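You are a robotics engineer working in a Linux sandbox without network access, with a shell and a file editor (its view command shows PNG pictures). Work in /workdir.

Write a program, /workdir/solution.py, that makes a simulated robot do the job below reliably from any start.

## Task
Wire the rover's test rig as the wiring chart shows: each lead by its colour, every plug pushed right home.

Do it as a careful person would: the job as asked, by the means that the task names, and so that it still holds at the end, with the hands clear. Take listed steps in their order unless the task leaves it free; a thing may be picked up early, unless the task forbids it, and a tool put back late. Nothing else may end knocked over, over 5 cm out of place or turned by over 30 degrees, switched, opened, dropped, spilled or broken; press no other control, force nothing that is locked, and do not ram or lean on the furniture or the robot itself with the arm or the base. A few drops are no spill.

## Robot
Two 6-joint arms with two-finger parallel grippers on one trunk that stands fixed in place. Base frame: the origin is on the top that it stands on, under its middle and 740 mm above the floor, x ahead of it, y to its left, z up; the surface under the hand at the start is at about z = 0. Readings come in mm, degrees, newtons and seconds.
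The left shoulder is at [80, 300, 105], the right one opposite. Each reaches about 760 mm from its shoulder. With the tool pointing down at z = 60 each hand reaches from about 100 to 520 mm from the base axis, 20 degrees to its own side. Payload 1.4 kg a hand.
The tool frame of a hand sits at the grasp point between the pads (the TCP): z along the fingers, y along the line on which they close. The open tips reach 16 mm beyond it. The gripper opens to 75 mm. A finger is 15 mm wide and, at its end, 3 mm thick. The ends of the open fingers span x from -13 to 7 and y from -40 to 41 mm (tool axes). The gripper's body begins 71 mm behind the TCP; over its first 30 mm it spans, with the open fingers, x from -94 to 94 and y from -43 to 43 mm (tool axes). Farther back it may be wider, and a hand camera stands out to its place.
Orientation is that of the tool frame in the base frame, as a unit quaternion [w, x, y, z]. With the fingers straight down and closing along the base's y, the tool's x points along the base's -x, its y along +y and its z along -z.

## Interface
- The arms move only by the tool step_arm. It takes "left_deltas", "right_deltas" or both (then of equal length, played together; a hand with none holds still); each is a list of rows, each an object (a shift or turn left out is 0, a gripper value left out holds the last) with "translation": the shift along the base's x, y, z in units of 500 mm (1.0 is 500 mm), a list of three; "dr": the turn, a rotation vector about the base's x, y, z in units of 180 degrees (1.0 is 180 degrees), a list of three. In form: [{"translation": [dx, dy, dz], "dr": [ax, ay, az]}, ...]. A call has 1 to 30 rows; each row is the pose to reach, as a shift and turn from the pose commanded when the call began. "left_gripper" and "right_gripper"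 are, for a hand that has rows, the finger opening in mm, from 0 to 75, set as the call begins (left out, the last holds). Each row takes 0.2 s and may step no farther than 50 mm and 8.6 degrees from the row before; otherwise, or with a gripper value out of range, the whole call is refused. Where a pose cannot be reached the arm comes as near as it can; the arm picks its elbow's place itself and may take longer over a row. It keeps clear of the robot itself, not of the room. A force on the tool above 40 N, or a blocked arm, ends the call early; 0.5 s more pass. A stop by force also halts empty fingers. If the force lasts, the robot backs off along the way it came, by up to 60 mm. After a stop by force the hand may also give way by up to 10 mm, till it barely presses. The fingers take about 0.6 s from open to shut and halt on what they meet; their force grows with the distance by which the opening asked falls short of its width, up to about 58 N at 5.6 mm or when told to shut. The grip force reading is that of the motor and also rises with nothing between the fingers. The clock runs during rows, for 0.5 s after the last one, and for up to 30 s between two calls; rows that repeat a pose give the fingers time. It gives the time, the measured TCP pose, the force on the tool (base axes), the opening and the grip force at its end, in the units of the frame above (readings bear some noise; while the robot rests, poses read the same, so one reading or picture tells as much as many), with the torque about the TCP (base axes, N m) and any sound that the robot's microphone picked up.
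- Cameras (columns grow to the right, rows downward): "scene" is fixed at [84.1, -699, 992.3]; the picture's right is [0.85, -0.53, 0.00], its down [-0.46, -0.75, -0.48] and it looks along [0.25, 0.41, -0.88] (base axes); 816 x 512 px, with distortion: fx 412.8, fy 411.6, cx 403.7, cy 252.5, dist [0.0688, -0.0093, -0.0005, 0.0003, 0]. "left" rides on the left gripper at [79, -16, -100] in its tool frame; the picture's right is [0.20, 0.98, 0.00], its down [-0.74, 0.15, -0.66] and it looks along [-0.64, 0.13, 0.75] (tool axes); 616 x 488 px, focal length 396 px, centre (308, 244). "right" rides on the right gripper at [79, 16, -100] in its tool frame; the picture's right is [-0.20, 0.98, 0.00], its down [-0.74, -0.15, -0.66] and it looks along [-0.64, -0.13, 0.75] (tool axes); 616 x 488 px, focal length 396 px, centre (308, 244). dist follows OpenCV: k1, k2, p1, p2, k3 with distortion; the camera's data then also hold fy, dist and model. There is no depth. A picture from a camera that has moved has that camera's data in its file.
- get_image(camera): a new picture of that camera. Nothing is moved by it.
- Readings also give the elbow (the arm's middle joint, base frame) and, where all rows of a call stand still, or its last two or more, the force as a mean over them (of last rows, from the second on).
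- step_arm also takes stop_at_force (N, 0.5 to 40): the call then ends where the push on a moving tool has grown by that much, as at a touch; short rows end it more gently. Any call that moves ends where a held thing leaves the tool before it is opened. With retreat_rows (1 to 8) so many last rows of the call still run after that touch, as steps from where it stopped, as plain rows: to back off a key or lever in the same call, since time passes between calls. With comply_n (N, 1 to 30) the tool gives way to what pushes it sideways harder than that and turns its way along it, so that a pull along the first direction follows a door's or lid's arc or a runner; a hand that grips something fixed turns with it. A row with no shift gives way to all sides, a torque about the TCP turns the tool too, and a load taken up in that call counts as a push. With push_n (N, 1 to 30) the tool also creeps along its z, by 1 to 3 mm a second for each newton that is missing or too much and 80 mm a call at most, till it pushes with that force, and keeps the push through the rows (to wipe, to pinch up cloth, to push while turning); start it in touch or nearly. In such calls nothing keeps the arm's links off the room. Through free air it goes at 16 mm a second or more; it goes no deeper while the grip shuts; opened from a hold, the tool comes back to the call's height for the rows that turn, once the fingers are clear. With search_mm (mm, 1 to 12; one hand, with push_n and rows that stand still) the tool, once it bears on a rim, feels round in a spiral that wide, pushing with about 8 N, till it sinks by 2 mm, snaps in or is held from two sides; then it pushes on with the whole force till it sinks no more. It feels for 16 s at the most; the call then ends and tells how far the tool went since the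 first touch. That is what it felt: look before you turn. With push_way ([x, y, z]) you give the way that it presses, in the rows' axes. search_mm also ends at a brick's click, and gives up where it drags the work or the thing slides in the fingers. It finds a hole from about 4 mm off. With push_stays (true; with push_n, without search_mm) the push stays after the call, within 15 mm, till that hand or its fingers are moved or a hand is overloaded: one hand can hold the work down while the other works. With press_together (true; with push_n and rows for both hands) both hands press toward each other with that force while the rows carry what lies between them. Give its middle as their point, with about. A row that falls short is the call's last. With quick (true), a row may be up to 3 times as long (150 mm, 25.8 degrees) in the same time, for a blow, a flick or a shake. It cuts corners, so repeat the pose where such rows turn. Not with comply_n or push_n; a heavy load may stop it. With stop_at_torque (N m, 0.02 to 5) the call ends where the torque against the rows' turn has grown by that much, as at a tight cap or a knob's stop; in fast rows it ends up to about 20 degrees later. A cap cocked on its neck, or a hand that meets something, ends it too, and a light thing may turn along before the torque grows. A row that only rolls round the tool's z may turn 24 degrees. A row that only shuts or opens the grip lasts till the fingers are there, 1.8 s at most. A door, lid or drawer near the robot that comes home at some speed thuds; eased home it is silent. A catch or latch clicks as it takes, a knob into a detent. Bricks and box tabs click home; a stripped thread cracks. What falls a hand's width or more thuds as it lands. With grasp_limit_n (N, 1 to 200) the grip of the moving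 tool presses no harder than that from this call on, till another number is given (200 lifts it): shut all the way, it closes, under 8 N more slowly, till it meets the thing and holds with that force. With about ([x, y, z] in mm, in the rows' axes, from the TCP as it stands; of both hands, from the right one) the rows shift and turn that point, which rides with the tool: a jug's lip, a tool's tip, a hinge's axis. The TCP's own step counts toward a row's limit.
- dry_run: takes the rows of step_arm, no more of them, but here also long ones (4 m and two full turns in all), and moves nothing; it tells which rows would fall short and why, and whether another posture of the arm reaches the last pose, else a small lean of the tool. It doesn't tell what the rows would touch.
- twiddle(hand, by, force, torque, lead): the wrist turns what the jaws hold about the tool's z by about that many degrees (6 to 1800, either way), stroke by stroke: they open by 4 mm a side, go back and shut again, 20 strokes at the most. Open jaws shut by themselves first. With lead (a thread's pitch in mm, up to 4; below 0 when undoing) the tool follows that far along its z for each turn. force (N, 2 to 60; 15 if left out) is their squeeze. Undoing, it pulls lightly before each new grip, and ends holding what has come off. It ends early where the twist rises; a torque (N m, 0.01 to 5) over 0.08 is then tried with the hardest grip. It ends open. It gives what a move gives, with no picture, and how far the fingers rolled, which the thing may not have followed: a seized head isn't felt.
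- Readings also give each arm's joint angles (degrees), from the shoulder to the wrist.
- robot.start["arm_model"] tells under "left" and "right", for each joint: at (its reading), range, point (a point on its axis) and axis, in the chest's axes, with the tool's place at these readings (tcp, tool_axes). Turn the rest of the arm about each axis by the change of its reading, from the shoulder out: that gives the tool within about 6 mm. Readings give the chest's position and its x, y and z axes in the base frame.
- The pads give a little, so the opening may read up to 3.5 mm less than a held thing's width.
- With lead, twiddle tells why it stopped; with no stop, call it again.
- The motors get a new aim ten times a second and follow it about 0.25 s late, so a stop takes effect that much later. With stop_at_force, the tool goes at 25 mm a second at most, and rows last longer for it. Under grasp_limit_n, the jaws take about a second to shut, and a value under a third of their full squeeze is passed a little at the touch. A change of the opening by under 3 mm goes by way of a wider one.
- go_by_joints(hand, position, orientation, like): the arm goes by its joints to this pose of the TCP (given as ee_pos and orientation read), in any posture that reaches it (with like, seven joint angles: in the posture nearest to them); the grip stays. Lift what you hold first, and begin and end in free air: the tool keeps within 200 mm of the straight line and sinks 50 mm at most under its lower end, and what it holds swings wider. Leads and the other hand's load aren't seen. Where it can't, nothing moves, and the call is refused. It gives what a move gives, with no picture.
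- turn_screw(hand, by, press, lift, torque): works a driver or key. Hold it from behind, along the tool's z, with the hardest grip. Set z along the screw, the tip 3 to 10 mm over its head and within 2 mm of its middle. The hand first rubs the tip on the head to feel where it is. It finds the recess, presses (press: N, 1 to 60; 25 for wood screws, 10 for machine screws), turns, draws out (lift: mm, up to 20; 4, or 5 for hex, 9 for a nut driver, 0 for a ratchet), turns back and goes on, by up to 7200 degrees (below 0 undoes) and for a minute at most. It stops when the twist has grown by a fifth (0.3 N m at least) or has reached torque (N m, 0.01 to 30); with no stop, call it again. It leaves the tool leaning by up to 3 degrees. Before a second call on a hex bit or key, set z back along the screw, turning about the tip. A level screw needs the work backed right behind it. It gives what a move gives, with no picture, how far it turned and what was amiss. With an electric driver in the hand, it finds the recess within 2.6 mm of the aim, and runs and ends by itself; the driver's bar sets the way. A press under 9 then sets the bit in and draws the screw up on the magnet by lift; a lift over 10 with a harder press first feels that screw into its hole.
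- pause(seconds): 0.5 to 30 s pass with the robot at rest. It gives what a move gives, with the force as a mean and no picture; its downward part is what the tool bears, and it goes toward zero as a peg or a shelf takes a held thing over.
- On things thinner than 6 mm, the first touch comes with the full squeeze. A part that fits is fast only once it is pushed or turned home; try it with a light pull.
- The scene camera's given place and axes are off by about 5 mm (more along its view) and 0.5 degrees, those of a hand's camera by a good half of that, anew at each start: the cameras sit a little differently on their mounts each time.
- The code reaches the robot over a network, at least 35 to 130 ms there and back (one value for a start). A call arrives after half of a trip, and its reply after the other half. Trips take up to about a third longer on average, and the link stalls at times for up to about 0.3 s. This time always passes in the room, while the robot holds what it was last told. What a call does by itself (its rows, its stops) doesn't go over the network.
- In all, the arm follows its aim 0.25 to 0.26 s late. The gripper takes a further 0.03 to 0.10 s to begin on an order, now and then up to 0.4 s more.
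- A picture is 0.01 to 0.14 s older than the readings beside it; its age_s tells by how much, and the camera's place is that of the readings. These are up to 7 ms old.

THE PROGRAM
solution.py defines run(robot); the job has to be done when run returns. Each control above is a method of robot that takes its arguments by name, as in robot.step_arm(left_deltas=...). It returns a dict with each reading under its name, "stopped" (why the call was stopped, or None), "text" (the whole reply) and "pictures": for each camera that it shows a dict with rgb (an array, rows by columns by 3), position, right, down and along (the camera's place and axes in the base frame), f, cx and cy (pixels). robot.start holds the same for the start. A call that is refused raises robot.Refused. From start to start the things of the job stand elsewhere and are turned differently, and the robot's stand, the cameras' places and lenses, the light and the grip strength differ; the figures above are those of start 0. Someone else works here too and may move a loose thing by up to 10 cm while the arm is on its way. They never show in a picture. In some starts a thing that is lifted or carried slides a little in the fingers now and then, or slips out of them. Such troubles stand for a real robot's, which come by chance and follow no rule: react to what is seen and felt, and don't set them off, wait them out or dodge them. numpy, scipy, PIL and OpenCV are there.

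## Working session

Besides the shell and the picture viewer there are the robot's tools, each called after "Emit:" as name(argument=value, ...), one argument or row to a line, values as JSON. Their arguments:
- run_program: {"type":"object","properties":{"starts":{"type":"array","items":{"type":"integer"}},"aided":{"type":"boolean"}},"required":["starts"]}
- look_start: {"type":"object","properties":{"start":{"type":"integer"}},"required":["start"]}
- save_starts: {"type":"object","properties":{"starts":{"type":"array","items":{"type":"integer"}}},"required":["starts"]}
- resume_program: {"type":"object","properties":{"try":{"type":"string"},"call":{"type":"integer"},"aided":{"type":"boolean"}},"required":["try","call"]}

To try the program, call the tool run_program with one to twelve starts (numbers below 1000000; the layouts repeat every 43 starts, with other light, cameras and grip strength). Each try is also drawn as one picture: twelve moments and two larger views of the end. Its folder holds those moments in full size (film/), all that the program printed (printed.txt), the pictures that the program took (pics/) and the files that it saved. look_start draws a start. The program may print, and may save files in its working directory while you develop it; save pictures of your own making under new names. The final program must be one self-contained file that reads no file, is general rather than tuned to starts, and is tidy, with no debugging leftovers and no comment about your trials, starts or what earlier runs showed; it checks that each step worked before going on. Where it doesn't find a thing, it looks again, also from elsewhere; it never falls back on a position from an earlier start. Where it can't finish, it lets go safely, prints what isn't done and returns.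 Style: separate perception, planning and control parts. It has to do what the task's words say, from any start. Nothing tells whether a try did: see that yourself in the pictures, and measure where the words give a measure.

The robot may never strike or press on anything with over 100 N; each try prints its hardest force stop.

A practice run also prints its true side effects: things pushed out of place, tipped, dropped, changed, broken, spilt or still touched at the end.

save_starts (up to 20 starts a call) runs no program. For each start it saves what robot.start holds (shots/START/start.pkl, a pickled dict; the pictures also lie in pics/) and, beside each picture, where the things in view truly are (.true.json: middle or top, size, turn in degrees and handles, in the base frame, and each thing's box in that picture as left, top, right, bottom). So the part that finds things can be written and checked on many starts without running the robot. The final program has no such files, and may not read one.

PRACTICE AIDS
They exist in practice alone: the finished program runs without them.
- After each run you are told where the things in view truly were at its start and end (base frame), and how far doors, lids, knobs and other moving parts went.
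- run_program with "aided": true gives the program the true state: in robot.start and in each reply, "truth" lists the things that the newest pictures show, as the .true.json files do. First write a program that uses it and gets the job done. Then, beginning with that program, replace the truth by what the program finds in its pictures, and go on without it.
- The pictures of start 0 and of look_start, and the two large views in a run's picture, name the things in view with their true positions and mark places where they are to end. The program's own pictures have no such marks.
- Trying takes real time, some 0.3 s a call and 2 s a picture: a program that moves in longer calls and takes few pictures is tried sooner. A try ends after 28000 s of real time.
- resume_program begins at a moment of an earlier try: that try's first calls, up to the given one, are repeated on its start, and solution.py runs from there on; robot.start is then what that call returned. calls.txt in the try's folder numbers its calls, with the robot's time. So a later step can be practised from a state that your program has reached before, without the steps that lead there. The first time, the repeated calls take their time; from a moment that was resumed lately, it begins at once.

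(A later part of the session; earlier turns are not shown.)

```bash
cd /workdir && cat src/60_arm.py src/70_scout.py
```

```text
# ======================================================================================
# Control: the arms
# ======================================================================================

class Setback(Exception):
    """A step that did not work out; the job looks again and tries anew."""


class GiveUp(Exception):
    """Something without which the job cannot go on."""


class Link:
    """The robot, with its latest readings and the sounds heard so far."""

    def __init__(self, robot):
        self.robot = robot
        self.reply = robot.start
        self.sounds = []

    def call(self, control, **arguments):
        self.reply = getattr(self.robot, control)(**arguments)
        self.sounds += [line for line in self.reply["text"].splitlines() if "heard" in line]
        return self.reply

    def count(self, sound):
        return sum(line.count(sound) for line in self.sounds)


class Arm:
    """Moves one arm through true poses, leading each joint by the lag that its friction causes."""

    LAG = vec(0.4, 0.9, 0.95, 1.0, 0.9, 0.75)
    ROW_SHIFT, ROW_TURN, ROWS = 40, 7.5, 30

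    def __init__(self, link, side, calibration):
        self.link, self.side, self.calibration = link, side, calibration
        start = link.robot.start
        self.given_mount = tool_reading(start, side).inverse() @ camera_reading(start["pictures"][side])
        self.mount = self.given_mount
        self.lag = {1: self.LAG.copy(), -1: self.LAG.copy()}
        self.command = None
        self.yield_here()

    @property
    def joints(self):
        return inverse(self.side, tool_reading(self.link.reply, self.side))

    @property
    def pose(self):
        return self.calibration.tool(self.side, self.joints)

    @property
    def opening(self):
        return self.link.reply[self.side + "_gripper_width"]

    @property
    def squeeze(self):
        return self.link.reply[self.side + "_finger_force"]

    def joints_for(self, pose):
        q = self.calibration.joints(self.side, pose)
        if q is None:
            raise Setback("a pose is out of reach")
        return q

    def look(self):
        picture = self.link.robot.get_image(camera=self.side)["pictures"][self.side]
        joints = inverse(self.side, camera_reading(picture) @ self.given_mount.inverse())
        view = View(picture, self.side, joints, self.mount, self.opening)
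        view.tool = self.calibration.tool(self.side, joints)
        return view

    def yield_here(self):
        """Make the pose that the arm is in the commanded one."""
        reply, self.command = self.link.reply, self.joints
        self.link.call("go_by_joints", hand=self.side, position=list(reply[self.side + "_ee_pos"]),
                       orientation=list(reply[self.side + "_orientation"]))

    def play(self, commands, opening=None, **options):
        """Send joint commands, a row for each at the least."""
        rows = []
        commands = [np.clip(command, JOINT_MIN + 1, JOINT_MAX - 1) for command in commands]
        for start, end in zip([self.command] + commands, commands):
            rows += self._rows_between(start, end)
        for first in range(0, len(rows), self.ROWS):
            batch = rows[first:first + self.ROWS]
            arguments = {self.side + "_deltas": self._deltas(batch), **options}
            if opening is not None:
                arguments[self.side + "_gripper"] = opening
            reply = self.link.call("step_arm", **arguments)
            self.command = batch[-1]
            if reply["stopped"] or "out of reach" in reply["text"]:
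                self.yield_here()
                raise Setback(f"the {self.side} arm was stopped: {reply['stopped'] or 'out of reach'}")

    def rest(self, rows=2, opening=None, **options):
        self.play([self.command] * rows, opening, **options)

    def follow(self, targets, load=0., **options):
        """Go through joint readings, with a `load` added to the commands."""
        q = self.joints
        lead = np.clip(self.command - q, -self.lag[-1], self.lag[1])
        commands = []
        for target in targets:
            moved = np.abs(target - q) > 0.08
            lead = np.where(moved, self.lead(np.sign(target - q)), lead)
            q = np.where(moved, target, q)
            commands.append(target + lead + load)
        self.play(commands + commands[-1:] * 2, **options)

    def lead(self, senses):
        return np.where(senses > 0, self.lag[1], -self.lag[-1])

    def line(self, goal, about=ORIGIN, step=25, **options):
        """Go straight, by `step` a row."""
        start = self.pose
        count = 1 + int(max(norm(goal.at(about) - start.at(about)) / step, norm(turn_of(goal.R @ start.R.T)) / 6))
        self.follow([self.joints_for(start.towards(goal, (i + 1) / count, about)) for i in range(count)], **options)

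    def settle(self, goal, about=ORIGIN, within=1.2):
        """Take out what the last move fell short by."""
        target = self.joints_for(goal)
        for _ in range(3):
            if norm(self.pose.at(about) - goal.at(about)) < within:
                return
            miss = target - self.joints
            taut = (self.command - self.joints) * np.sign(miss) > 0.5 * self.LAG
            command = np.where(taut, self.command + miss, target + 0.8 * self.lead(np.sign(miss)))
            self.play([np.where(np.abs(miss) < 0.1, self.command, command)] * 2)

    def loading(self, point, force):
        """The command beyond the joints' readings that presses a point of the tool on with this force."""
        torque = np.degrees(jacobian(self.side, self.joints, point)).T @ force / 1000
        return np.degrees(torque / STIFFNESS)

    def open(self, opening):
        self.rest(3, opening, grasp_limit_n=200)

    def grip_firmly(self):
        self.rest(4, 0, grasp_limit_n=200)

    def grip_lightly(self):
        """Ease a firm grip, so that a plug can swivel between the pads."""
        for _ in range(4):
            self.rest(3, grasp_limit_n=1)
            if self.squeeze < 7.5:
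                return
            self.grip_firmly()
        raise Setback("the grip would not ease")

    @property
    def holds_plug(self):
        return 9 < self.opening < 12.8

    def _rows_between(self, start, end):
        count = 1
        while True:
            joints = [start + (end - start) * i / count for i in range(count + 1)]
            poses = [forward(self.side, q) for q in joints]
            worst = max(max(norm(b.p - a.p) / self.ROW_SHIFT, norm(turn_of(b.R @ a.R.T)) / self.ROW_TURN)
                        for a, b in zip(poses, poses[1:]))
            if worst <= 1:
                return joints[1:]
            count = int(count * worst) + 1

    def _deltas(self, rows):
        start = forward(self.side, self.command)
        return [{"translation": list((pose.p - start.p) / 500), "dr": list(turn_of(pose.R @ start.R.T) / 180)}
                for pose in (forward(self.side, q) for q in rows)]


# ======================================================================================
# Control: looking about
# ======================================================================================

class Scout:
    """Moves the hand cameras about, and keeps the room and the calibration up to date with what they see."""

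    def __init__(self, arms, room, planner):
        self.arms, self.room, self.planner = arms, room, planner
        self.calibration = room.calibration
        self.marks = RigMarks()
        self.worker = None

    def travel(self, arm, pose, opening=None):
        """Take an empty hand to a pose, with the other arm out of its way."""
        for other in self.arms.values():
            if other is not arm:
                self.park(other)
        arm.follow(self.planner.route(arm.side, arm.joints, arm.joints_for(pose)), opening=opening)

    def park(self, arm):
        goal = self.planner.aloft(np.zeros(6))
        if np.abs(arm.joints - goal).max() > 4:
            arm.follow(self.planner.route(arm.side, arm.joints, goal))

    def look(self, arm):
        view = arm.look()
        self.register(view)
        return view

    def register(self, view):
        """Correct a view's pose by the rig's marks in it, also if the rig has been moved; tell whether it worked."""
        expected = (view.sample(view.clear, self.room.rig.at(MARKS[None])) > 0.9).sum()
        for reach, least in ((8, 3), (35, 5), (130, 6)):
            if expected >= (least if reach < 20 else 10) and self._take_marks(view, reach, least):
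                return reach < 20 or self._take_marks(view, 8, 3)
        return False

    def _take_marks(self, view, reach, least):
        marks, pixels = self.marks.find(view, self.room.rig, reach)
        taken = len(marks) >= least and (self.calibration.update(view, marks, pixels) or (
            len(marks) >= 6 and self.calibration.update(view, marks, pixels, rig_moved=True)))
        view.tool = self.calibration.tool(view.side, view.joints)
        return taken

    def measure_cameras(self):
        """Find each camera's place on its hand, from a picture that shows the fingertips against the table."""
        for arm in self.arms.values():
            arm.open(75)
            mount = measure_mount(arm.look())
            for turn, reach in ((0, 170), (-35, 170), (35, 170), (60, 200), (20, 260)):
                if mount is not None:
                    break
                facing = MIRROR[arm.side] * turn
                self.travel(arm, Pose(FOOT[arm.side] + level(facing) * reach + UP * 135, hand_axes(facing, 0)))
                mount = measure_mount(arm.look())
            arm.mount = mount or arm.mount

    def find_rig(self):
        """Look over the table between the arms till the sockets show."""
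        for (turn, reach, tilt), side in product(((25, 215, 8), (5, 260, 10), (50, 250, 10), (25, 150, 0),
                                                  (30, 320, 15), (-20, 230, 8)), reversed(SIDES)):
            arm, facing = self.arms[side], MIRROR[side] * turn
            self.calibration.guess_rig(Pose(FOOT[side] + level(facing) * (reach + 15), rot_z(-90)))
            self.travel(arm, Pose(FOOT[side] + level(facing) * reach + UP * (140 + tilt), hand_axes(facing, tilt)))
            view = arm.look()
            if self._take_marks(view, 150, 7) and self._take_marks(view, 8, 6):
                self.marks.learn(view, self.room.rig)
                self.worker = min(self.arms.values(), key=lambda a: norm(FOOT[a.side] - self.room.rig.p))
                return
        raise GiveUp("the rig was not found")

    def calibrate(self):
        """Look at the rig from several sides, with both arms."""
        rig, worker = self.room.rig, self.worker
        for u, v, distance, turn in ((0, 20, 220, 0), (-75, 45, 175, 25), (75, 45, 175, -25), (0, 30, 170, -50),
                                     (0, 30, 170, 50)):
            pose = self.planner.viewpoint(worker.side, worker.mount, rig.at(vec(u, v, TOP + 5)), distance,
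                                          heading(rig.R[:, 1]) + turn)
            if pose is not None:
                self.travel(worker, pose)
                view = worker.look()
                if self.register(view):
                    self.marks.learn(view, self.room.rig)

    def calibrate_helper(self):
        helper = next(arm for arm in self.arms.values() if arm is not self.worker)
        for u, distance in ((50, 220), (20, 290)):
            spot = self.room.rig.at(vec(u * MIRROR[helper.side], 35, TOP + 5))
            pose = self.planner.viewpoint(helper.side, helper.mount, spot, distance)
            if pose is not None:
                self.travel(helper, pose)
                self.look(helper)

    def sight_plugs(self, view, colour):
        """Note the loose plugs of a colour that a picture shows, and forget those that it should show and does not."""
        def ground_at(spot):
            return self.room.ground_at(spot) if self.room.in_sight(view.camera.p, spot) else None

        tethered = self.room.anchor(colour) is not None
        found = find_plugs(view, colour, ground_at, tethered, 4)
        kept = [plug for plug in self.room.plugs[colour]
                if all(norm(plug.middle - new.middle) > 45 for new in found)
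                and not (shows(view, plug) and norm(plug.middle - view.camera.p) < 300)]
        self.room.plugs[colour] = sorted(found + kept, key=lambda plug: -plug.score)[:1 if tethered else 2]
        return found

    def search(self, colours, spots, distance=290):
        """Look at one spot after another till each colour is found; a lead is followed from one end to the other."""
        views, tried = [], []
        while True:
            known = [self.room.plugs[colour] for colour in colours]
            far_ends = [ends[0].point(GRIP_SPOT + LEAD_LENGTH) for ends in known
                        if len(ends) == 1 and self.room.anchor(ends[0].colour) is None]
            spot = next((spot for spot in far_ends + ([] if all(known) else spots)
                         if self.room.ground_at(spot) is not None and all(norm(spot - old) > 30 for old in tried)
                         and not any(self._covers(view, spot) for view in views)), None)
            if spot is None:
                return
            tried.append(spot)
            view = self.view_of(spot, distance)
            if view is not None:
                views.append(view)
                for colour in colours:
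                    self.sight_plugs(view, colour)

    def view_of(self, spot, distance):
        """A picture of a spot by the handier arm; None if neither gets one."""
        for arm in sorted(self.arms.values(), key=lambda a: norm(FOOT[a.side] - spot) - 120 * (a is self.worker)):
            pose = self.planner.viewpoint(arm.side, arm.mount, spot, distance)
            if pose is not None:
                try:
                    self.travel(arm, pose, 75)
                    return self.look(arm)
                except Setback:
                    continue
        return None

    @staticmethod
    def _covers(view, spot):
        around = spot + np.array([[level(yaw) * 45 for yaw in range(0, 360, 45)]])
        return norm(spot - view.camera.p) < 430 and view.sample(view.clear, around).min() > 0.5

    def table_spots(self):
        """Spots all over the table, those beside the rig first."""
        middle = self.room.rig.p[1]
        rounds = (((330, 460), (400,)), ((330, 460), (540, 260)), ((230, 560), (400, 260, 540)),
                  ((330, 460, 560, 230), (130, 660)), ((0, 120), (150, 260, 400, 540)))
        return [vec(x, middle + wing * aside, BODY_RADIUS)
                for asides, xs in rounds for wing in (-1, 1) for aside in asides for x in xs]
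```

```bash
cd /workdir && cat src/72_hands.py src/74_insert.py
```

```text
# ======================================================================================
# Control: handling plugs
# ======================================================================================

class Handler:
    """Picks plugs up, lays them down and swivels them in the grip."""

    def __init__(self, scout):
        self.scout, self.room, self.planner = scout, scout.room, scout.planner

    def inspect(self, arm, plug, pin_away):
        """Look closely at a plug; give it as it really lies, and the picture."""
        facing = plug.yaw + (0 if pin_away else 180)
        if plug.dip > 15:
            facing += np.clip(wrap(heading(plug.middle - FOOT[arm.side]) - facing) * 9, -70, 70)
        pose = self.planner.viewpoint(arm.side, arm.mount, plug.middle, 185, facing)
        if pose is None:
            raise Setback(f"there is no view of the {plug.colour} plug")
        self.scout.travel(arm, pose, GRIP_OPENING)
        view = self.scout.look(arm)
        near = [new for new in self.scout.sight_plugs(view, plug.colour) if norm(new.middle - plug.middle) < 60]
        if not near:
            self.room.plugs[plug.colour] = [known for known in self.room.plugs[plug.colour] if known is not plug]
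            raise Setback(f"the {plug.colour} plug is not where it was seen")
        return near[0], view

    def pick(self, arm, plug, grasp):
        """Take a plug in a firm grip; give it as it lay, and the grasp as it was made."""
        plug, first = self.inspect(arm, plug, grasp.pin_away)
        grasp = self.planner.regrasp(grasp, plug)
        if grasp is None:
            raise Setback(f"the {plug.colour} plug lies out of reach")
        tethered, ground = self.room.anchor(plug.colour) is not None, self.room.ground_at(plug.tip) or 0
        self.scout.travel(arm, grasp.pose(plug).shifted(UP * 32))
        closer = fit_plug([first, self.scout.look(arm)], plug, ground, tethered, 4)
        if closer.score > 0.5 and norm(closer.middle - plug.middle) < 20:
            plug = closer
        pose = grasp.pose(plug)
        arm.line(pose.shifted(UP * 16), GRIP_POINT, 12)
        arm.settle(pose.shifted(UP * 16), GRIP_POINT)
        if plug.middle[2] - ground < 10:
            self.touch_down(arm, pose)
        else:
            arm.line(pose, GRIP_POINT, 6)
            arm.settle(pose, GRIP_POINT)
        arm.grip_firmly()
        if not arm.holds_plug:
            raise Setback(f"the fingers did not close on the {plug.colour} plug alone")
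        return plug, grasp

    @staticmethod
    def touch_down(arm, pose):
        """Lower the hand toward a pose, and past it, till the table stops it."""
        arm.line(pose.shifted(UP * 7), GRIP_POINT, 5)
        height = arm.pose.at(GRIP_POINT)[2]
        for depth in np.arange(-4, 14, 3):
            arm.follow([arm.joints_for(pose.shifted(-UP * depth))])
            before, height = height, arm.pose.at(GRIP_POINT)[2]
            if before - height < 1.2 and height - (pose.at(GRIP_POINT)[2] - depth) > 2:
                return

    def tow(self, arm, pose):
        arm.follow(self.planner.towing_route(arm.side, arm.joints, arm.joints_for(pose)))
        if not arm.holds_plug:
            raise Setback("the plug slipped out of the fingers")

    def lift(self, arm, *rises):
        arm.follow([self.planner.raised(arm.side, arm.joints, rises)])

    def let_go(self, arm):
        """Open the fingers and draw the hand back."""
        arm.open(GRIP_OPENING)
        pose = arm.pose
        arm.line(pose.shifted(UP * 12 - pose.R[:, 2] * 15), step=12)
        self.lift(arm, 30, 15)

    def relay(self, arm, plug, grasp, laid):
        """Lay a plug somewhere else, towing its lead."""
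        plug, grasp = self.pick(arm, plug, grasp)
        goal = grasp.pose(Plug(laid.colour, laid.middle + UP * (plug.middle[2] - plug.lowest - BODY_RADIUS),
                               plug_axis(laid.yaw, plug.dip)))
        self.tow(arm, goal.shifted(UP * 20))
        arm.line(goal.shifted(UP * 2), GRIP_POINT, 6)
        self.let_go(arm)

    def swivel(self, arm, colour, slant):
        """Turn the held plug toward the camera: its pin bears on the rig while the hand circles round it."""
        plan = self.planner.swivel(arm.side, colour, arm.pose.p, slant)
        if plan is None:
            raise Setback(f"there is no room to swivel the {colour} plug")
        self.tow(arm, plan.poses()[0].shifted(UP * 28 - level(plan.yaw) * 12))
        before = self.room.rig
        self.scout.look(arm)
        moved = self.room.rig @ before.inverse()
        poses, ahead = [moved @ pose for pose in plan.poses()], moved.R @ level(plan.yaw)
        arm.line(poses[0].shifted(-ahead * 9), PIVOT, 8)
        arm.settle(poses[0].shifted(-ahead * 9), PIVOT, 1.5)
        arm.grip_lightly()
        push = 0.8
        for pose in poses:
            for _ in range(5):
                arm.follow([arm.joints_for(pose)], load=arm.loading(PIVOT, ahead * push))
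                behind = (pose.at(PIVOT) - arm.pose.at(PIVOT)) @ ahead
                push = np.clip(push + np.clip(0.15 * behind, -0.5, 0.5), 0.3, 3.5)
                if behind < 3:
                    break
        arm.grip_firmly()
        arm.line(arm.pose.shifted(-ahead * 6))
        self.lift(arm, 55 - plan.corner[2], 40, 25)


class Insertion:
    """Puts the held plug into a socket.

    The joints stop a little at random, but the readings tell where. So the tip is set over the hole by
    repeated run-ups of two joints and let down by the shoulder alone. Each miss is measured in a picture.
    """

    TURRET, SHOULDER, WRIST = 0, 1, 3
    TRIES = 12

    def __init__(self, handler, arm, colour, socket):
        self.handler, self.scout, self.planner = handler, handler.scout, handler.planner
        self.arm, self.colour, self.socket = arm, colour, socket
        self.pivot, self.views, self.held = PIVOT, [], None
        self.lags = [arm.LAG]

    @property
    def hole(self):
        return self.scout.room.rig.at(SOCKETS[self.socket])

    @property
    def ball(self):
        """The middle of the pin's round tip, in the tool frame."""
        return self.held.point(TIP_BALL)

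    def look(self):
        """Take a picture and fit the held plug to it, and to the earlier ones unless it has slid since."""
        view = self.arm.look()
        registered = self.scout.register(view)
        fresh = fit_held([view], self.colour, self.pivot, range(-24, 57, 4))
        pooled = fit_held(self.views[-4:] + [view], self.colour, self.pivot, range(-24, 57, 4)) if self.views else fresh
        if edge_match(view, pooled) < 0.85 * edge_match(view, fresh) and fresh.score > 0.6:
            self.views, pooled = [], fresh
        self.views.append(view)
        self.held = pooled
        return view, registered

    def run(self):
        axes = self.planner.upright(self.arm.side, self.arm.mount, self.held, self.socket)
        if axes is None:
            raise Setback(f"socket {SOCKET_NAMES[self.socket]} is out of reach")
        self.handler.tow(self.arm, Pose.placing(self.held.tip, self.hole + UP * 28, axes))
        self.look()
        aside = axes[:, 1] * 6
        hover = Pose.placing(self.held.tip, self.hole + UP * 9 + aside, axes)
        self.arm.line(hover, self.held.tip, 8)
        self.arm.settle(hover, self.held.tip, 2)
        tip = self.ball
        goal = self._read(tip) + self.hole + aside + UP * PIN_RADIUS - self.arm.pose.at(tip)
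        for attempt in range(self.TRIES):
            aimed = self._aim(tip, goal, 0.3 if attempt else 1.5)
            if self._lower(tip, goal[2] - (2.5 if attempt else 12)) and attempt:
                return self._push_home()
            landed = self._measure_landing()
            goal = self._landing(aimed, tip, self._read(tip)[2]) + self.hole + UP * PIN_RADIUS - landed
            self._rise(tip, goal[2] + 3.5)
        raise Setback(f"the {self.colour} plug would not go into socket {SOCKET_NAMES[self.socket]}")

    def _read(self, point):
        """Where the readings put a point of the tool."""
        return forward(self.arm.side, self.arm.joints).at(point)

    def _landing(self, q, tip, height):
        """Where, by the readings, the shoulder alone brings the tip down to a height."""
        spot, way = forward(self.arm.side, q).at(tip), jacobian(self.arm.side, q, tip)[:, self.SHOULDER]
        return spot + way * (height - spot[2]) / way[2]

    def _aim(self, tip, goal, within):
        """Run up with the turret and the wrist till the tip would land on the goal; give the joints' readings."""
        arm, steering = self.arm, [self.TURRET, self.SHOULDER, self.WRIST]
        for run_up in range(14):
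            q = arm.joints
            slope = jacobian(arm.side, q, tip)[:, steering]
            turns = np.zeros(6)
            turns[steering] = np.linalg.solve(slope, goal - self._landing(q, tip, goal[2]))
            off = np.zeros(6)
            off[steering] = np.abs(turns[steering]) * np.linalg.norm(slope[:2], axis=0)
            moving = (off > within * (1 + run_up / 12)) | (run_up == 0)
            moving &= np.isin(range(6), (self.TURRET, self.WRIST))
            if not moving.any():
                break
            lag, still = np.nanmean(self.lags[-12:] + [arm.LAG], axis=0), (arm.command + q) / 2
            back = np.minimum(turns, 0) - 0.5
            arm.play([np.where(moving, q + step, still)
                      for step in (back - lag, back - lag, back + lag, *[turns + lag] * 3)])
            self.lags.append(np.where(moving, arm.command - arm.joints, np.nan))
        return arm.joints

    def _lower(self, tip, floor):
        """Let the tip down till it bears on something; tell whether it got below the floor instead."""
        arm, shoulder = self.arm, np.eye(6)[self.SHOULDER]
        command = (arm.command + arm.joints) / 2
        command[self.SHOULDER] = arm.joints[self.SHOULDER] + arm.LAG[self.SHOULDER]
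        free_lag = arm.LAG[self.SHOULDER] + 0.3
        while True:
            height = self._read(tip)[2]
            command = command + 0.45 * shoulder
            arm.play([command - 0.22 * shoulder, command])
            lag = (command - arm.joints)[self.SHOULDER]
            if self._read(tip)[2] < floor:
                return True
            if height - self._read(tip)[2] > 1.6:
                free_lag = lag
            elif lag > min(free_lag + 0.8, 2.6):
                return False

    def _measure_landing(self):
        """Where the tip rests on the rig's top. That also tells how far from the camera the plug is."""
        view, registered = self.look()
        if not registered or self.held.score < 0.5:
            raise Setback(f"the {self.colour} plug and its socket could not be made out")
        landed = view.on_level(view.project(self.ball, view.mount), TOP + PIN_RADIUS)
        self.pivot = self.held.middle + view.tool.local(landed) - self.ball
        self.held = fit_held(self.views[-5:], self.colour, self.pivot, [slant_of(self.held)])
        return landed

    def _rise(self, tip, height):
        """Take the load off the tip and lift it by the shoulder."""
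        arm = self.arm
        command = arm.joints
        rate = jacobian(arm.side, command, tip)[2, self.SHOULDER]
        command[self.SHOULDER] -= arm.LAG[self.SHOULDER]
        for _ in range(5):
            short = height - self._read(tip)[2]
            if short < 1:
                return
            command[self.SHOULDER] += short / rate
            arm.play([command.copy()] * 2)

    def _push_home(self):
        """Press the plug straight down, harder and harder, till it snaps."""
        arm, tip = self.arm, self.ball
        start, snaps = arm.pose, arm.link.count("snap")
        for force in (2, 5, 8, 11, 14, 17, 20):
            depth = start.p[2] - arm.pose.p[2]
            arm.follow([arm.joints_for(start.shifted(-UP * (depth + 2.5)))], load=arm.loading(tip, -UP * force))
            if arm.link.count("snap") > snaps:
                break
        arm.play([arm.joints] * 2)
        if arm.link.count("snap") == snaps:
            raise Setback(f"the {self.colour} plug did not snap home")
```

```bash
cd /workdir && cat dev/hooks.py dev/tr.py dev/f4.py dev/ed.py dev/lib.py dev/vw.py dev/vz.py dev/c1.py; ls dev; ls runs | tail -12
```

```text
# ---------------------------------------------------------------- development hooks
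import pickle, os, time as _time
np.set_printoptions(precision=1,suppress=True,linewidth=220)
class Dev:
    n=0; rigs=[]; views=[]; truth=[]; link=None; calls=0
def say(*a): print(f'[{Dev.calls}]',*a)
class Spy:
    def __init__(s,r): s._r=r; s.start=r.start; s.Refused=r.Refused
    def __getattr__(s,k):
        f=getattr(s._r,k)
        def g(**a):
            Dev.calls+=1; r=f(**a)
            if k=='get_image': Dev.truth=r.get('truth') or []; Dev.rigs=Dev.rigs or [t for t in Dev.truth if t['name']=='test rig']
            for l in r.get('text','').splitlines():
                if k!='dry_run' and ('heard' in l or 'reach' in l): say('   !',l[:200])
            if r.get('stopped'): say('   ! stopped',r['stopped'])
            return r
        return g
_look=Arm.look
def look(self):
    v=_look(self); import traceback
    d=dict(rgb=cv2.imencode('.png',v.rgb.astype('u1'))[1],f=v.f,centre=v.centre,side=v.side,joints=v.joints,mount=(v.mount.p,v.mount.R),opening=v.opening,
           tool=(v.tool.p,v.tool.R),state=self.calibration.state.copy(),truth=Dev.truth,who=[f.name for f in traceback.extract_stack()[-5:-1]],call=Dev.calls)
    os.makedirs('views',exist_ok=True); pickle.dump(d,open(f'views/{Dev.calls:04d}.pkl','wb')); return v
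Arm.look=look
def true_plugs(col,cal=None):
    out=[]
    for t in Dev.truth:
        if t['name']==col+' jack plug':
            a,b=t['yaw']+90,t['tilt']; out.append((vec(*t['centre']),vec(sin(b)*cos(a),sin(b)*sin(a),cos(b))))
    return out
def trace(cls,*names):
    for n in names:
        def wrap_(f,n=n):
            def g(self,*a,**k):
                say('>',n,*[short(x) for x in a]); t=_time.process_time()
                try: r=f(self,*a,**k)
                except Setback as e: say('  SETBACK in',n,e); raise
                if r is not None: say('  <',n,short(r),'%.0fs'%(_time.process_time()-t))
                return r
            return g
        setattr(cls,n,wrap_(getattr(cls,n)))
def short(x):
    if isinstance(x,Plug): return f'{x.colour}{x.middle} y{x.yaw:.0f} d{x.dip:.0f} s{x.score:.2f}'
    if isinstance(x,Arm): return x.side
    if isinstance(x,Grasp): return f'G({x.side} t{x.tilt} {"away" if x.pin_away else "toward"})'
    if isinstance(x,Swivel): return f'S({Dev.room.rig.local(x.corner)} y{x.yaw:.0f} a{x.slant:.0f} t{x.last_tilt})'
    if isinstance(x,Pose): return f'P({x.p})'
    if isinstance(x,View): return 'view'
    if isinstance(x,(tuple,list)): return '['+' '.join(short(y) for y in x[:6])+']'
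    if isinstance(x,float): return '%.2f'%x
    return str(x)[:60]
def true_rig():
    r=Dev.rig_truth; return Pose(vec(*r['centre'][:2],0)+rot_z(r['yaw'])@[0,-60,0],rot_z(r['yaw']))
def held_true(arm,col,fresh=True):
    "true centre (s=11) and pin direction of the held plug, in my world frame"
    if fresh: arm.link.robot.get_image(camera=arm.side); Dev.calls-=0
    P=arm.pose; W=Dev.room.rig@true_rig().inverse()
    for t in Dev.truth:
        if t['name']==col+' jack plug' and norm(W.at(vec(*t['centre']))-P.p)<45:
            f=level(heading(np.cross(P.R[:,1],UP))); return W.at(vec(*t['centre'])),t['tilt'],f
def held_truth(arm,col,msg=''):
    r=held_true(arm,col); P=arm.pose
    if r is None: return say('   truth',msg,'not seen; w',arm.opening)
    tilt=angle_of(P.R[:,2]@r[2],-P.R[2,2]); say('   truth',msg,'centre in tool',P.local(r[0]),'slant %.0f (or %.0f)'%(tilt-r[1],tilt+r[1]),'w',arm.opening,arm.squeeze)
def set_world(room,robot):
    T=[t for t in (robot.start.get('truth') or [])+Dev.rigs if t['name']=='test rig']; Dev.room=room
    if T: Dev.rig_truth=T[0]; say('rig error',room.rig.p-true_rig().p,'%.1f'%wrap(heading(room.rig.R[:,0])-T[0]['yaw']))
def after(cls,name,fn):
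    f=getattr(cls,name)
    def g(self,*a,**k):
        r=f(self,*a,**k); fn(self,r,*a); return r
    setattr(cls,name,g)
def hs(h): return 'slant %.1f s %.1f mid %s sc %.2f'%(slant_of(h),grip_spot(h),h.middle,h.score)
after(Planner,'swivel',lambda s,r,*a: say('  plan',short(r)))
after(Insertion,'_aim',lambda s,r,tip,goal,w: say('    aim off',(s._landing(r,tip,goal[2])-goal)[:2],'h %.1f'%(s._read(tip)[2]-goal[2])))
after(Insertion,'_lower',lambda s,r,tip,floor: say('    lower',r,'%.1f'%(s._read(tip)[2]-floor),'lag',s.arm.command-s.arm.joints))
after(Insertion,'_measure_landing',lambda s,r: say('    landed',s.scout.room.rig.local(r)[:2]-SOCKETS[s.socket][:2],hs(s.held),len(s.views)))
after(Insertion,'_push_home',lambda s,r: say('    HOME depth %.1f'%(TOP-s.arm.pose.at(s.held.tip)[2])))
trace(Handler,'pick','relay','swivel')
WIRING=dict(blue=(4,9),white=(2,8),yellow=(0,7),red=(1,5),green=(3,6))
def run(robot):
    link=Link(Spy(robot)); cal=Calibration(); arms={s:Arm(link,s,cal) for s in SIDES}; room=Room(cal); cal.guess_rig(Pose(vec(290,0,0),rot_z(-90))); P=Planner(room); S=Scout(arms,room,P); H=Handler(S)
    S.measure_cameras(); S.find_rig(); S.calibrate(); W=S.worker; set_world(room,robot)
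    S.calibrate_helper(); cols=('red','green','yellow'); S.search(cols,S.table_spots())
    for c in cols:
      for sock in WIRING[c]:
        for k in range(4):
            try:
                if not room.plugs[c]:
                    a=room.anchor(c); S.search([c],[room.rig.at(SOCKETS[a]*vec(1,1,0)+level(t)*215+UP*15) for t in sorted(range(0,360,40),key=lambda t:abs(wrap(t-came)))] if a is not None else S.table_spots(),240); say('found',short(room.plugs[c]))
                    if not room.plugs[c]: break
                E=room.plugs[c]; G=[(g,e) for e in E for g in [P.grasp(W.side,e,True)] if g]
                if not G:
                    R=P.relay(W.side,E)
                    if not R: break
                    e,g,laid,dr=R; H.relay(arms[g.side],e,g,laid); room.plugs[c]=[laid,dr or next((x for x in E if x is not e),laid)]; continue
                g,e=G[0]; e,g=H.pick(W,e,g); came=heading(room.rig.local(e.middle)); room.plugs[c]=[]; held_truth(W,c,'picked'); H.swivel(W,c,g.slant(e)); held_truth(W,c,'swivelled')
                I=Insertion(H,W,c,sock); I.look(); say(hs(I.held)); I.run(); S.look(W); held_truth(W,c,'home'); room.seated[sock]=c; H.let_go(W); break
            except Setback as x:
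                say('setback',x); return
def sub(f,a,b):
    f=f if '/' in f else [__import__('glob').glob(f'/workdir/src/{f}*')][0][0]
    s=open(f).read(); assert s.count(a)==1,(f,a[:70],s.count(a)); open(f,'w').write(s.replace(a,b))
def cut(f,a,b,new):
    "replace from a up to (not including) b; b None = end"
    f=f if '/' in f else [__import__('glob').glob(f'/workdir/src/{f}*')][0][0]
    s=open(f).read(); assert s.count(a)==1,(f,a[:70],s.count(a)); i=s.index(a); j=len(s) if b is None else s.index(b,i+1); open(f,'w').write(s[:i]+new+s[j:])
import glob,pickle,sys,time,json; sys.path.insert(0,'/workdir'); from mont import mont
for f in sorted(glob.glob('/workdir/src/*.py')): exec(compile(open(f).read(),f,'exec'))
np.set_printoptions(precision=2,suppress=True,linewidth=200)
def bgr(v,g=1.): return np.ascontiguousarray(np.clip(v.rgb[:,:,::-1]*g,0,255).astype('u1'))
def draw(im,v,p,col=(0,255,0),txt=''):
    px=np.clip(v.project(p.point([-14,0,16,28,46])),-999,2000).astype(int); cv2.line(im,px[0],px[-1],col,1); cv2.circle(im,px[0],2,(0,0,255),-1); cv2.circle(im,px[1],2,(255,0,0),-1)
    P,_=pixels_round(v,p); 
    if len(P):
        d=outline_distance(v,p,P); e=P[np.abs(d)<.6]; im[e[:,1],e[:,0]]=col
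    cv2.putText(im,txt,px[2]+[14,0],0,.45,col,1)
def loadview(f):
    d=pickle.load(open(f,'rb')); v=View(dict(rgb=cv2.imdecode(d['rgb'],1),f=d['f'],cx=d['centre'][0]+.5,cy=d['centre'][1]+.5),d['side'],d['joints'],Pose(*d['mount']),d['opening']); v.tool=Pose(*d['tool']); v.d=d; v.rig=Calibration._rig(d['state']); return v
# vw.py run cols scale first last : montage of saved views
exec(open('/workdir/dev/lib.py').read())
run,cols,k=sys.argv[1],int(sys.argv[2]),float(sys.argv[3]); a,b=int(sys.argv[4]),int(sys.argv[5])
ims=[]
for f in sorted(glob.glob(f'/workdir/runs/{run}*/views/*.pkl')):
    n=int(f[-8:-4])
    if a<=n<=b:
        v=loadview(f); im=cv2.resize(bgr(v,float(sys.argv[6]) if len(sys.argv)>6 else 1),None,fx=k,fy=k,interpolation=cv2.INTER_AREA); cv2.putText(im,f"{n} {v.side[0]} {v.d['who'][-2]}",(4,12),0,.42,(0,255,255),1); ims.append(im)
mont(ims,cols,'/workdir/v/m.png')
# vz.py run cols scale x y w h gain calls... : zoom of saved views
exec(open('/workdir/dev/lib.py').read())
run,cols,k=sys.argv[1],int(sys.argv[2]),float(sys.argv[3]); x,y,w,h=map(int,sys.argv[4:8]); g=float(sys.argv[8]); ims=[]
for n in sys.argv[9:]:
    v=loadview(glob.glob(f'/workdir/runs/{run}*/views/{int(n):04d}.pkl')[0]); im=cv2.resize(bgr(v,g)[y:y+h,x:x+w],None,fx=k,fy=k,interpolation=cv2.INTER_CUBIC); cv2.putText(im,n,(4,12),0,.42,(0,255,255),1); ims.append(im)
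mont(ims,cols,'/workdir/v/m.png')
exec(open('/workdir/dev/lib.py').read())
V=[loadview(f'/workdir/runs/{r}_start12/views/{n:04d}.pkl') for r,n in (('033',21),('033',23),('035',21),('035',23),('035',26),('035',28),('033',49))]
print([t for v in V for t in v.d['truth'] if 'chart' in t['name']][:1])
ims=[]; rays={}
for v in V:
    im=bgr(v)
    for c in COLOURS[:4]:
        blob=(colour_map(v,c)>.5).astype('u1'); th=cv2.GaussianBlur(cv2.distanceTransform(blob,cv2.DIST_L2,5),(0,0),1)
        for col,row in peaks(th,8,6,3):
            px=fine_peak(th,col,row); r=unit(v.rays(px)); e=v.rig.local(v.camera.p); d=v.rig.R.T@r; t=(290-e[1])/d[1]; P=e+d*t
            if t>0 and 10<P[2]<300:
                cv2.circle(im,(int(col),int(row)),int(th[row,col])+3,(255,0,255),1); cv2.putText(im,'%.1f'%(th[row,col]*t*(r@v.camera.R[:,2])/v.f),(col+12,row),0,.4,(0,0,0),1)
                if th[row,col]*t*(r@v.camera.R[:,2])/v.f>5.5: rays.setdefault((c,P[2]>130),[]).append((e,d))
    ims.append(im)
for k,R in sorted(rays.items(),key=lambda x:x[0][1]):
    A=sum(np.eye(3)-np.outer(d,d) for e,d in R); b=sum((np.eye(3)-np.outer(d,d))@e for e,d in R)
    if len(R)>2: X=np.linalg.solve(A,b); print(k,len(R),X,[round(norm(np.cross(X-e,d)),1) for e,d in R])
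mont([ims[i] for i in (0,2,3,5)],2,'v/m.png')
arm0.py
b1.py
b2.py
base.py
body.pkl
c1.py
cal1.pkl
cal1.py
cal2.py
db.py
e1.py
e10.py
e11.py
e12.py
e13.py
e14.py
e15.py
e16.py
e17.py
e18.py
e19.py
e2.py
e3.py
e4.py
e5.py
e6.py
e7.py
e8.py
e9.py
ed.py
f1.py
f2.py
f3.py
f4.py
f5.py
h1.py
h2.py
hooks.py
kin.py
kp.py
lib.py
pl.py
rect.py
side.py
t1.py
t2.pkl
t2.py
t3.py
t4.py
t5.py
t6.py
t7.py
tr.py
u1.py
u2.py
u3.py
u4.py
u5.py
u6.py
u7.py
u8.py
vis0.py
vw.py
vz.py
x0.py
x1.py
030_start12
030_start20
030_start28
031_start12
032_start12
033_start12
034_start12
035_start12
036_start12
037_start12
038_start12
039_start12
```

View /workdir/start0/pics/000_scene.png

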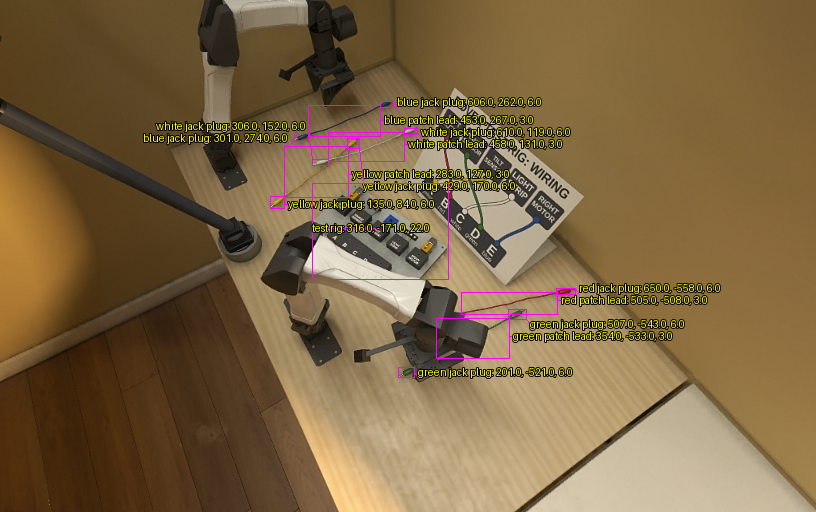

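```bash
cd /workdir && ls runs/038_start12 runs/038_start12/film; cat runs/038_start12/printed.txt | head -70; python3 dev/c1.py; cat dev/u8.py; cat lay.py m.py z.py mont.py | head -80
```

```text
runs/038_start12:
calls.txt
film
film.png
pics
printed.txt
solution.py
views

runs/038_start12/film:
00_0s.png
01_21s.png
02_36s.png
03_61s.png
04_80s.png
05_92s.png
06_110s.png
07_125s.png
08_149s.png
09_180s.png
10_200s.png
11_228s.png
[19] rig error [-0.4 -3.1  0. ] -0.7
[37] > pick right red[ 194.3 -592.7    6.1] y-161 d0 s0.86 G(right t33 away)
[47]   < pick [red[ 194.6 -589.5    7.6] y-161 d-1 s0.79 G(right t33 away)] 1s
[48]    truth picked centre in tool [-5.2 -1.5 15.4] slant -58 (or 124) w 11.0 57.1
[48] > swivel right red -58.32
[48]   plan S([ 72.  -28.   18.5] y-5 a-58 t38)
[70]    truth swivelled centre in tool [ 8.7  1.5 15.9] slant 10 (or 66) w 10.8 57.1
[71] slant 11.8 s 22.0 mid [ 4.1 -0.3 16. ] sc 0.67
[75]     aim off [-1.5  0.3] h 9.7
[84]     lower False 8.4 lag [-0.   2.   0.2  0.4 -0.3  0.3]
[85]     landed [-6.1 -6.3] slant 9.5 s 19.6 mid [ 5.8 -0.1 13.4] sc 0.84 3
[91]     aim off [-0.2 -0.5] h 3.9
[95]     lower True -0.2 lag [-0.   1.2 -0.1  0.5 -0.  -0.1]
[99]    ! heard: snap
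[100]     HOME depth 13.5
[102]    truth home centre in tool [ 6.1  0.5 18.2] slant 7 (or 11) w 10.8 56.6
[108]    ! right hand out of reach, approached as far as the arm can: row 4 (row 4: the arm would meet the robot's body; short by 23.0 mm and 3.0 degrees)
[112] found [red[ 209.9 -264.5    6.6] y-99 d-5 s0.86]
[112] > relay right green[ 339.2 -569.8    5.1] y174 d-0 s0.80 G(right t9 toward) green[ 184.1 -591.2    6. ] y180 d-0 s0.00
[112] > pick right green[ 339.2 -569.8    5.1] y174 d-0 s0.80 G(right t9 toward)
[124]   < pick [green[ 341.  -565.3    4.6] y175 d1 s0.84 G(right t9 toward)] 1s
[129] > pick right green[ 474.7 -620.1    5.5] y-6 d0 s0.00 G(right t33 away)
[141]   < pick [green[ 475.7 -613.8    2.1] y-10 d-1 s0.75 G(right t33 away)] 1s
[142]    truth picked centre in tool [ 4.3  1.5 11.9] slant -56 (or 124) w 10.9 57.0
[142] > swivel right green -57.70
[142]   plan S([ 72.  -28.   18.5] y-5 a-58 t38)
[143]    ! right hand out of reach, approached as far as the arm can: row 14 (row 14: the arm would meet the robot's body; short by 12.0 mm and 1.0 degrees)
[144]   SETBACK in swivel the right arm was stopped: out of reach
[144] setback the right arm was stopped: out of reach
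[{'name': 'wiring chart', 'centre': [598.0, -229.0, 133.0], 'size': [420.0, 193.0, 265.0], 'yaw': -88.0, 'tilt': 0, 'foot_top_z': [0.0, 265.0]}]
('red', np.False_) 6 [-49.16 258.33  68.45] [1.4, 1.4, 0.4, 0.6, 2.6, 0.7]
('green', np.False_) 7 [ 69.34 248.05  82.19] [0.8, 4.9, 2.6, 7.4, 19.3, 9.7, 3.3]
('blue', np.False_) 9 [ 10.17  42.48 155.88] [51.8, 41.5, 58.1, 45.9, 50.0, 64.9, 50.3, 54.1, 41.2]
('yellow', np.False_) 6 [-105.84  229.61   79.38] [1.1, 2.5, 2.1, 5.0, 13.1, 7.7]
('red', np.True_) 4 [-155.77  298.3   174.75] [1.4, 0.8, 0.8, 1.3]
('green', np.True_) 4 [-75.63 311.15 174.68] [0.9, 0.7, 0.7, 0.8]
exec(open('/workdir/dev/lib.py').read())
for t in (0,25): print(forward('right',Planner.aloft(np.zeros(6))).p, np.degrees(np.arcsin(forward('right',Planner.aloft(np.zeros(6))).R[0,2])))
n=0;tot=0
for s in range(43):
    T=[t for c in('scene','left','right') for t in json.load(open(f'shots/{s}/pics/000_{c}.true.json'))['things']]; N={t['name']:t for t in T}
    if 'test rig' not in N: continue
    cal=Calibration(); r=N['test rig']; cal.guess_rig(Pose(vec(*r['centre'][:2],0)+rot_z(r['yaw'])@[0,-60,0],rot_z(r['yaw']))); room=Room(cal); P=Planner(room); W='right' if r['centre'][1]<0 else 'left'
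    c=[t for t in T if 'chart' in t['name']]; cp=Pose(vec(*c[0]['centre'][:2],0),rot_z(c[0]['yaw'])) if c else Pose(cal.rig.at(vec(0,315,0)),cal.rig.R); room.chart=Pose(cp.at(vec(0,-96,0)),cp.R@rot_x(-18))
    for col in COLOURS:
        L=N.get(col+' patch lead'); E=[]
        for t in T:
            if t['name']==col+' jack plug' and all(norm(e.middle-t['centre'])>20 for e in E):
                a=level(t['yaw']+90); a=a*np.sign(a@(vec(*t['centre'])-L['centre'])) if L else a*np.sign(t['centre'][0]-380)*np.sign(a[0]); E.append(Plug(col,vec(*t['centre'])-5*a,a))
        if len(E)==1: E.append(Plug(col,E[0].point(GRIP_SPOT+LEAD_LENGTH),-E[0].axis))
        room.plugs[col]=E
    out=[]
    for col in COLOURS:
        E=room.plugs[col]
        if not E: continue
        G=[(P.grasp(W,e,True),e) for e in E]; G=[g for g in G if g[0]]; tot+=1
        if G:
            g,e=min(G,key=lambda g:g[0].cost); sw=P.swivel(W,e,g.slant(e)); out.append('%s t%d sw%s'%(col[0],g.tilt,sw and (cal.rig.local(sw.contact)[:2].round().astype(int).tolist(),sw.last_tilt)))
        else:
            t=time.time(); R=P.relay(W,E); n+=1; out.append('%s RELAY %s %.0fs'%(col[0],R and (R[1].side[0],R[1].tilt,int(R[1].pin_away),round(norm(R[2].middle-R[0].middle)),round(wrap(R[2].yaw-R[0].yaw))),time.time()-t))
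    if s%2==0 or 'None' in str(out): print(s,W[0],' | '.join(out).replace(' ',''))
print(n,tot)
import json,pickle,numpy as np,cv2
from mont import mont
ims=[]
C={'red':(0,0,220),'green':(0,150,0),'blue':(220,80,0),'yellow':(0,200,230),'white':(255,255,255)}
for s in range(43):
    T={}
    for c in ['scene','left','right']:
        for t in json.load(open(f'shots/{s}/pics/000_{c}.true.json'))['things']:
            T[(t['name'],tuple(t['centre']))]=t
    d=pickle.load(open(f'shots/{s}/start.pkl','rb'))
    im=np.full((200,330,3),120,np.uint8)
    P=lambda p:(int(150-p[1]/5),int(180-p[0]/5))
    rig=None
    for t in T.values():
        n=t['name'].split()[0]
        if n in C and 'plug' in t['name']:
            a=np.radians(t['yaw']+90);v=np.array([np.cos(a),np.sin(a),0])*25;c=np.array(t['centre'])
            cv2.line(im,P(c-v),P(c+v),C[n],3)
        elif n in C:
            if 'corners' in t: cv2.polylines(im,[np.array([P(p) for p in t['corners']])],True,C[n],1)
        else:
            if n=='test': rig=t
            else: print(t)
            a=np.radians(t['yaw']);u=np.array([np.cos(a),np.sin(a),0])*t['size'][0]/2;v=np.array([-np.sin(a),np.cos(a),0])*t['size'][1]/2;c=np.array(t['centre'])
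            cv2.polylines(im,[np.array([P(c+u+v),P(c+u-v),P(c-u-v),P(c-u+v)])],True,(0,0,0),1)
    for h in ['left','right']:
        cv2.circle(im,P(d['arm_model'][h]['point'][0]),5,(0,0,0),-1)
    cv2.putText(im,str(s),(5,15),0,0.5,(0,255,255),1)
    cv2.rectangle(im,(0,0),(329,199),(0,0,0),1)
    ims.append(im)
    sc=d['pictures']['scene']; rig=rig or dict(centre=None,size=None,yaw=None)
    print(s,rig['centre'],rig['size'],rig['yaw'],len(T),sc['position'],sc['f'],d['pictures']['left']['f'],d['pictures']['right']['f'],d['left_ee_pos'],d['right_ee_pos'],d['chest position'],d['arm_model']['left']['point'][0])
mont(ims,5,'v/lay.png')
import sys,glob,cv2
from mont import mont
# usage: m.py cols scale files...
cols=int(sys.argv[1]);k=float(sys.argv[2]);ims=[]
for f in sys.argv[3:]:
    i=cv2.imread(f); i=cv2.resize(i,None,fx=k,fy=k,interpolation=cv2.INTER_AREA if k<1 else cv2.INTER_CUBIC)
    cv2.putText(i,f.split('/')[-1][:-4],(5,15),0,0.5,(0,255,255),1); ims.append(i)
mont(ims,cols,'v/m.png')
import sys,cv2
from mont import mont
# z.py cols scale x y w h gain files
cols=int(sys.argv[1]);k=float(sys.argv[2]);x,y,w,h=map(int,sys.argv[3:7]);g=float(sys.argv[7]);ims=[]
for f in sys.argv[8:]:
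    i=cv2.convertScaleAbs(cv2.imread(f)[y:y+h,x:x+w],alpha=g); i=cv2.resize(i,None,fx=k,fy=k,interpolation=cv2.INTER_CUBIC)
    cv2.putText(i,f.split('/')[-1][:-4],(5,15),0,0.5,(0,255,255),1); ims.append(i)
mont(ims,cols,'v/m.png')
import sys,cv2,numpy as np
def mont(ims,cols,out):
    h=max(i.shape[0] for i in ims);w=max(i.shape[1] for i in ims)
    rows=(len(ims)+cols-1)//cols
    M=np.zeros((rows*h,cols*w,3),np.uint8)
    for k,i in enumerate(ims):
        M[k//cols*h:k//cols*h+i.shape[0],k%cols*w:k%cols*w+i.shape[1]]=i
    cv2.imwrite(out,M)
```

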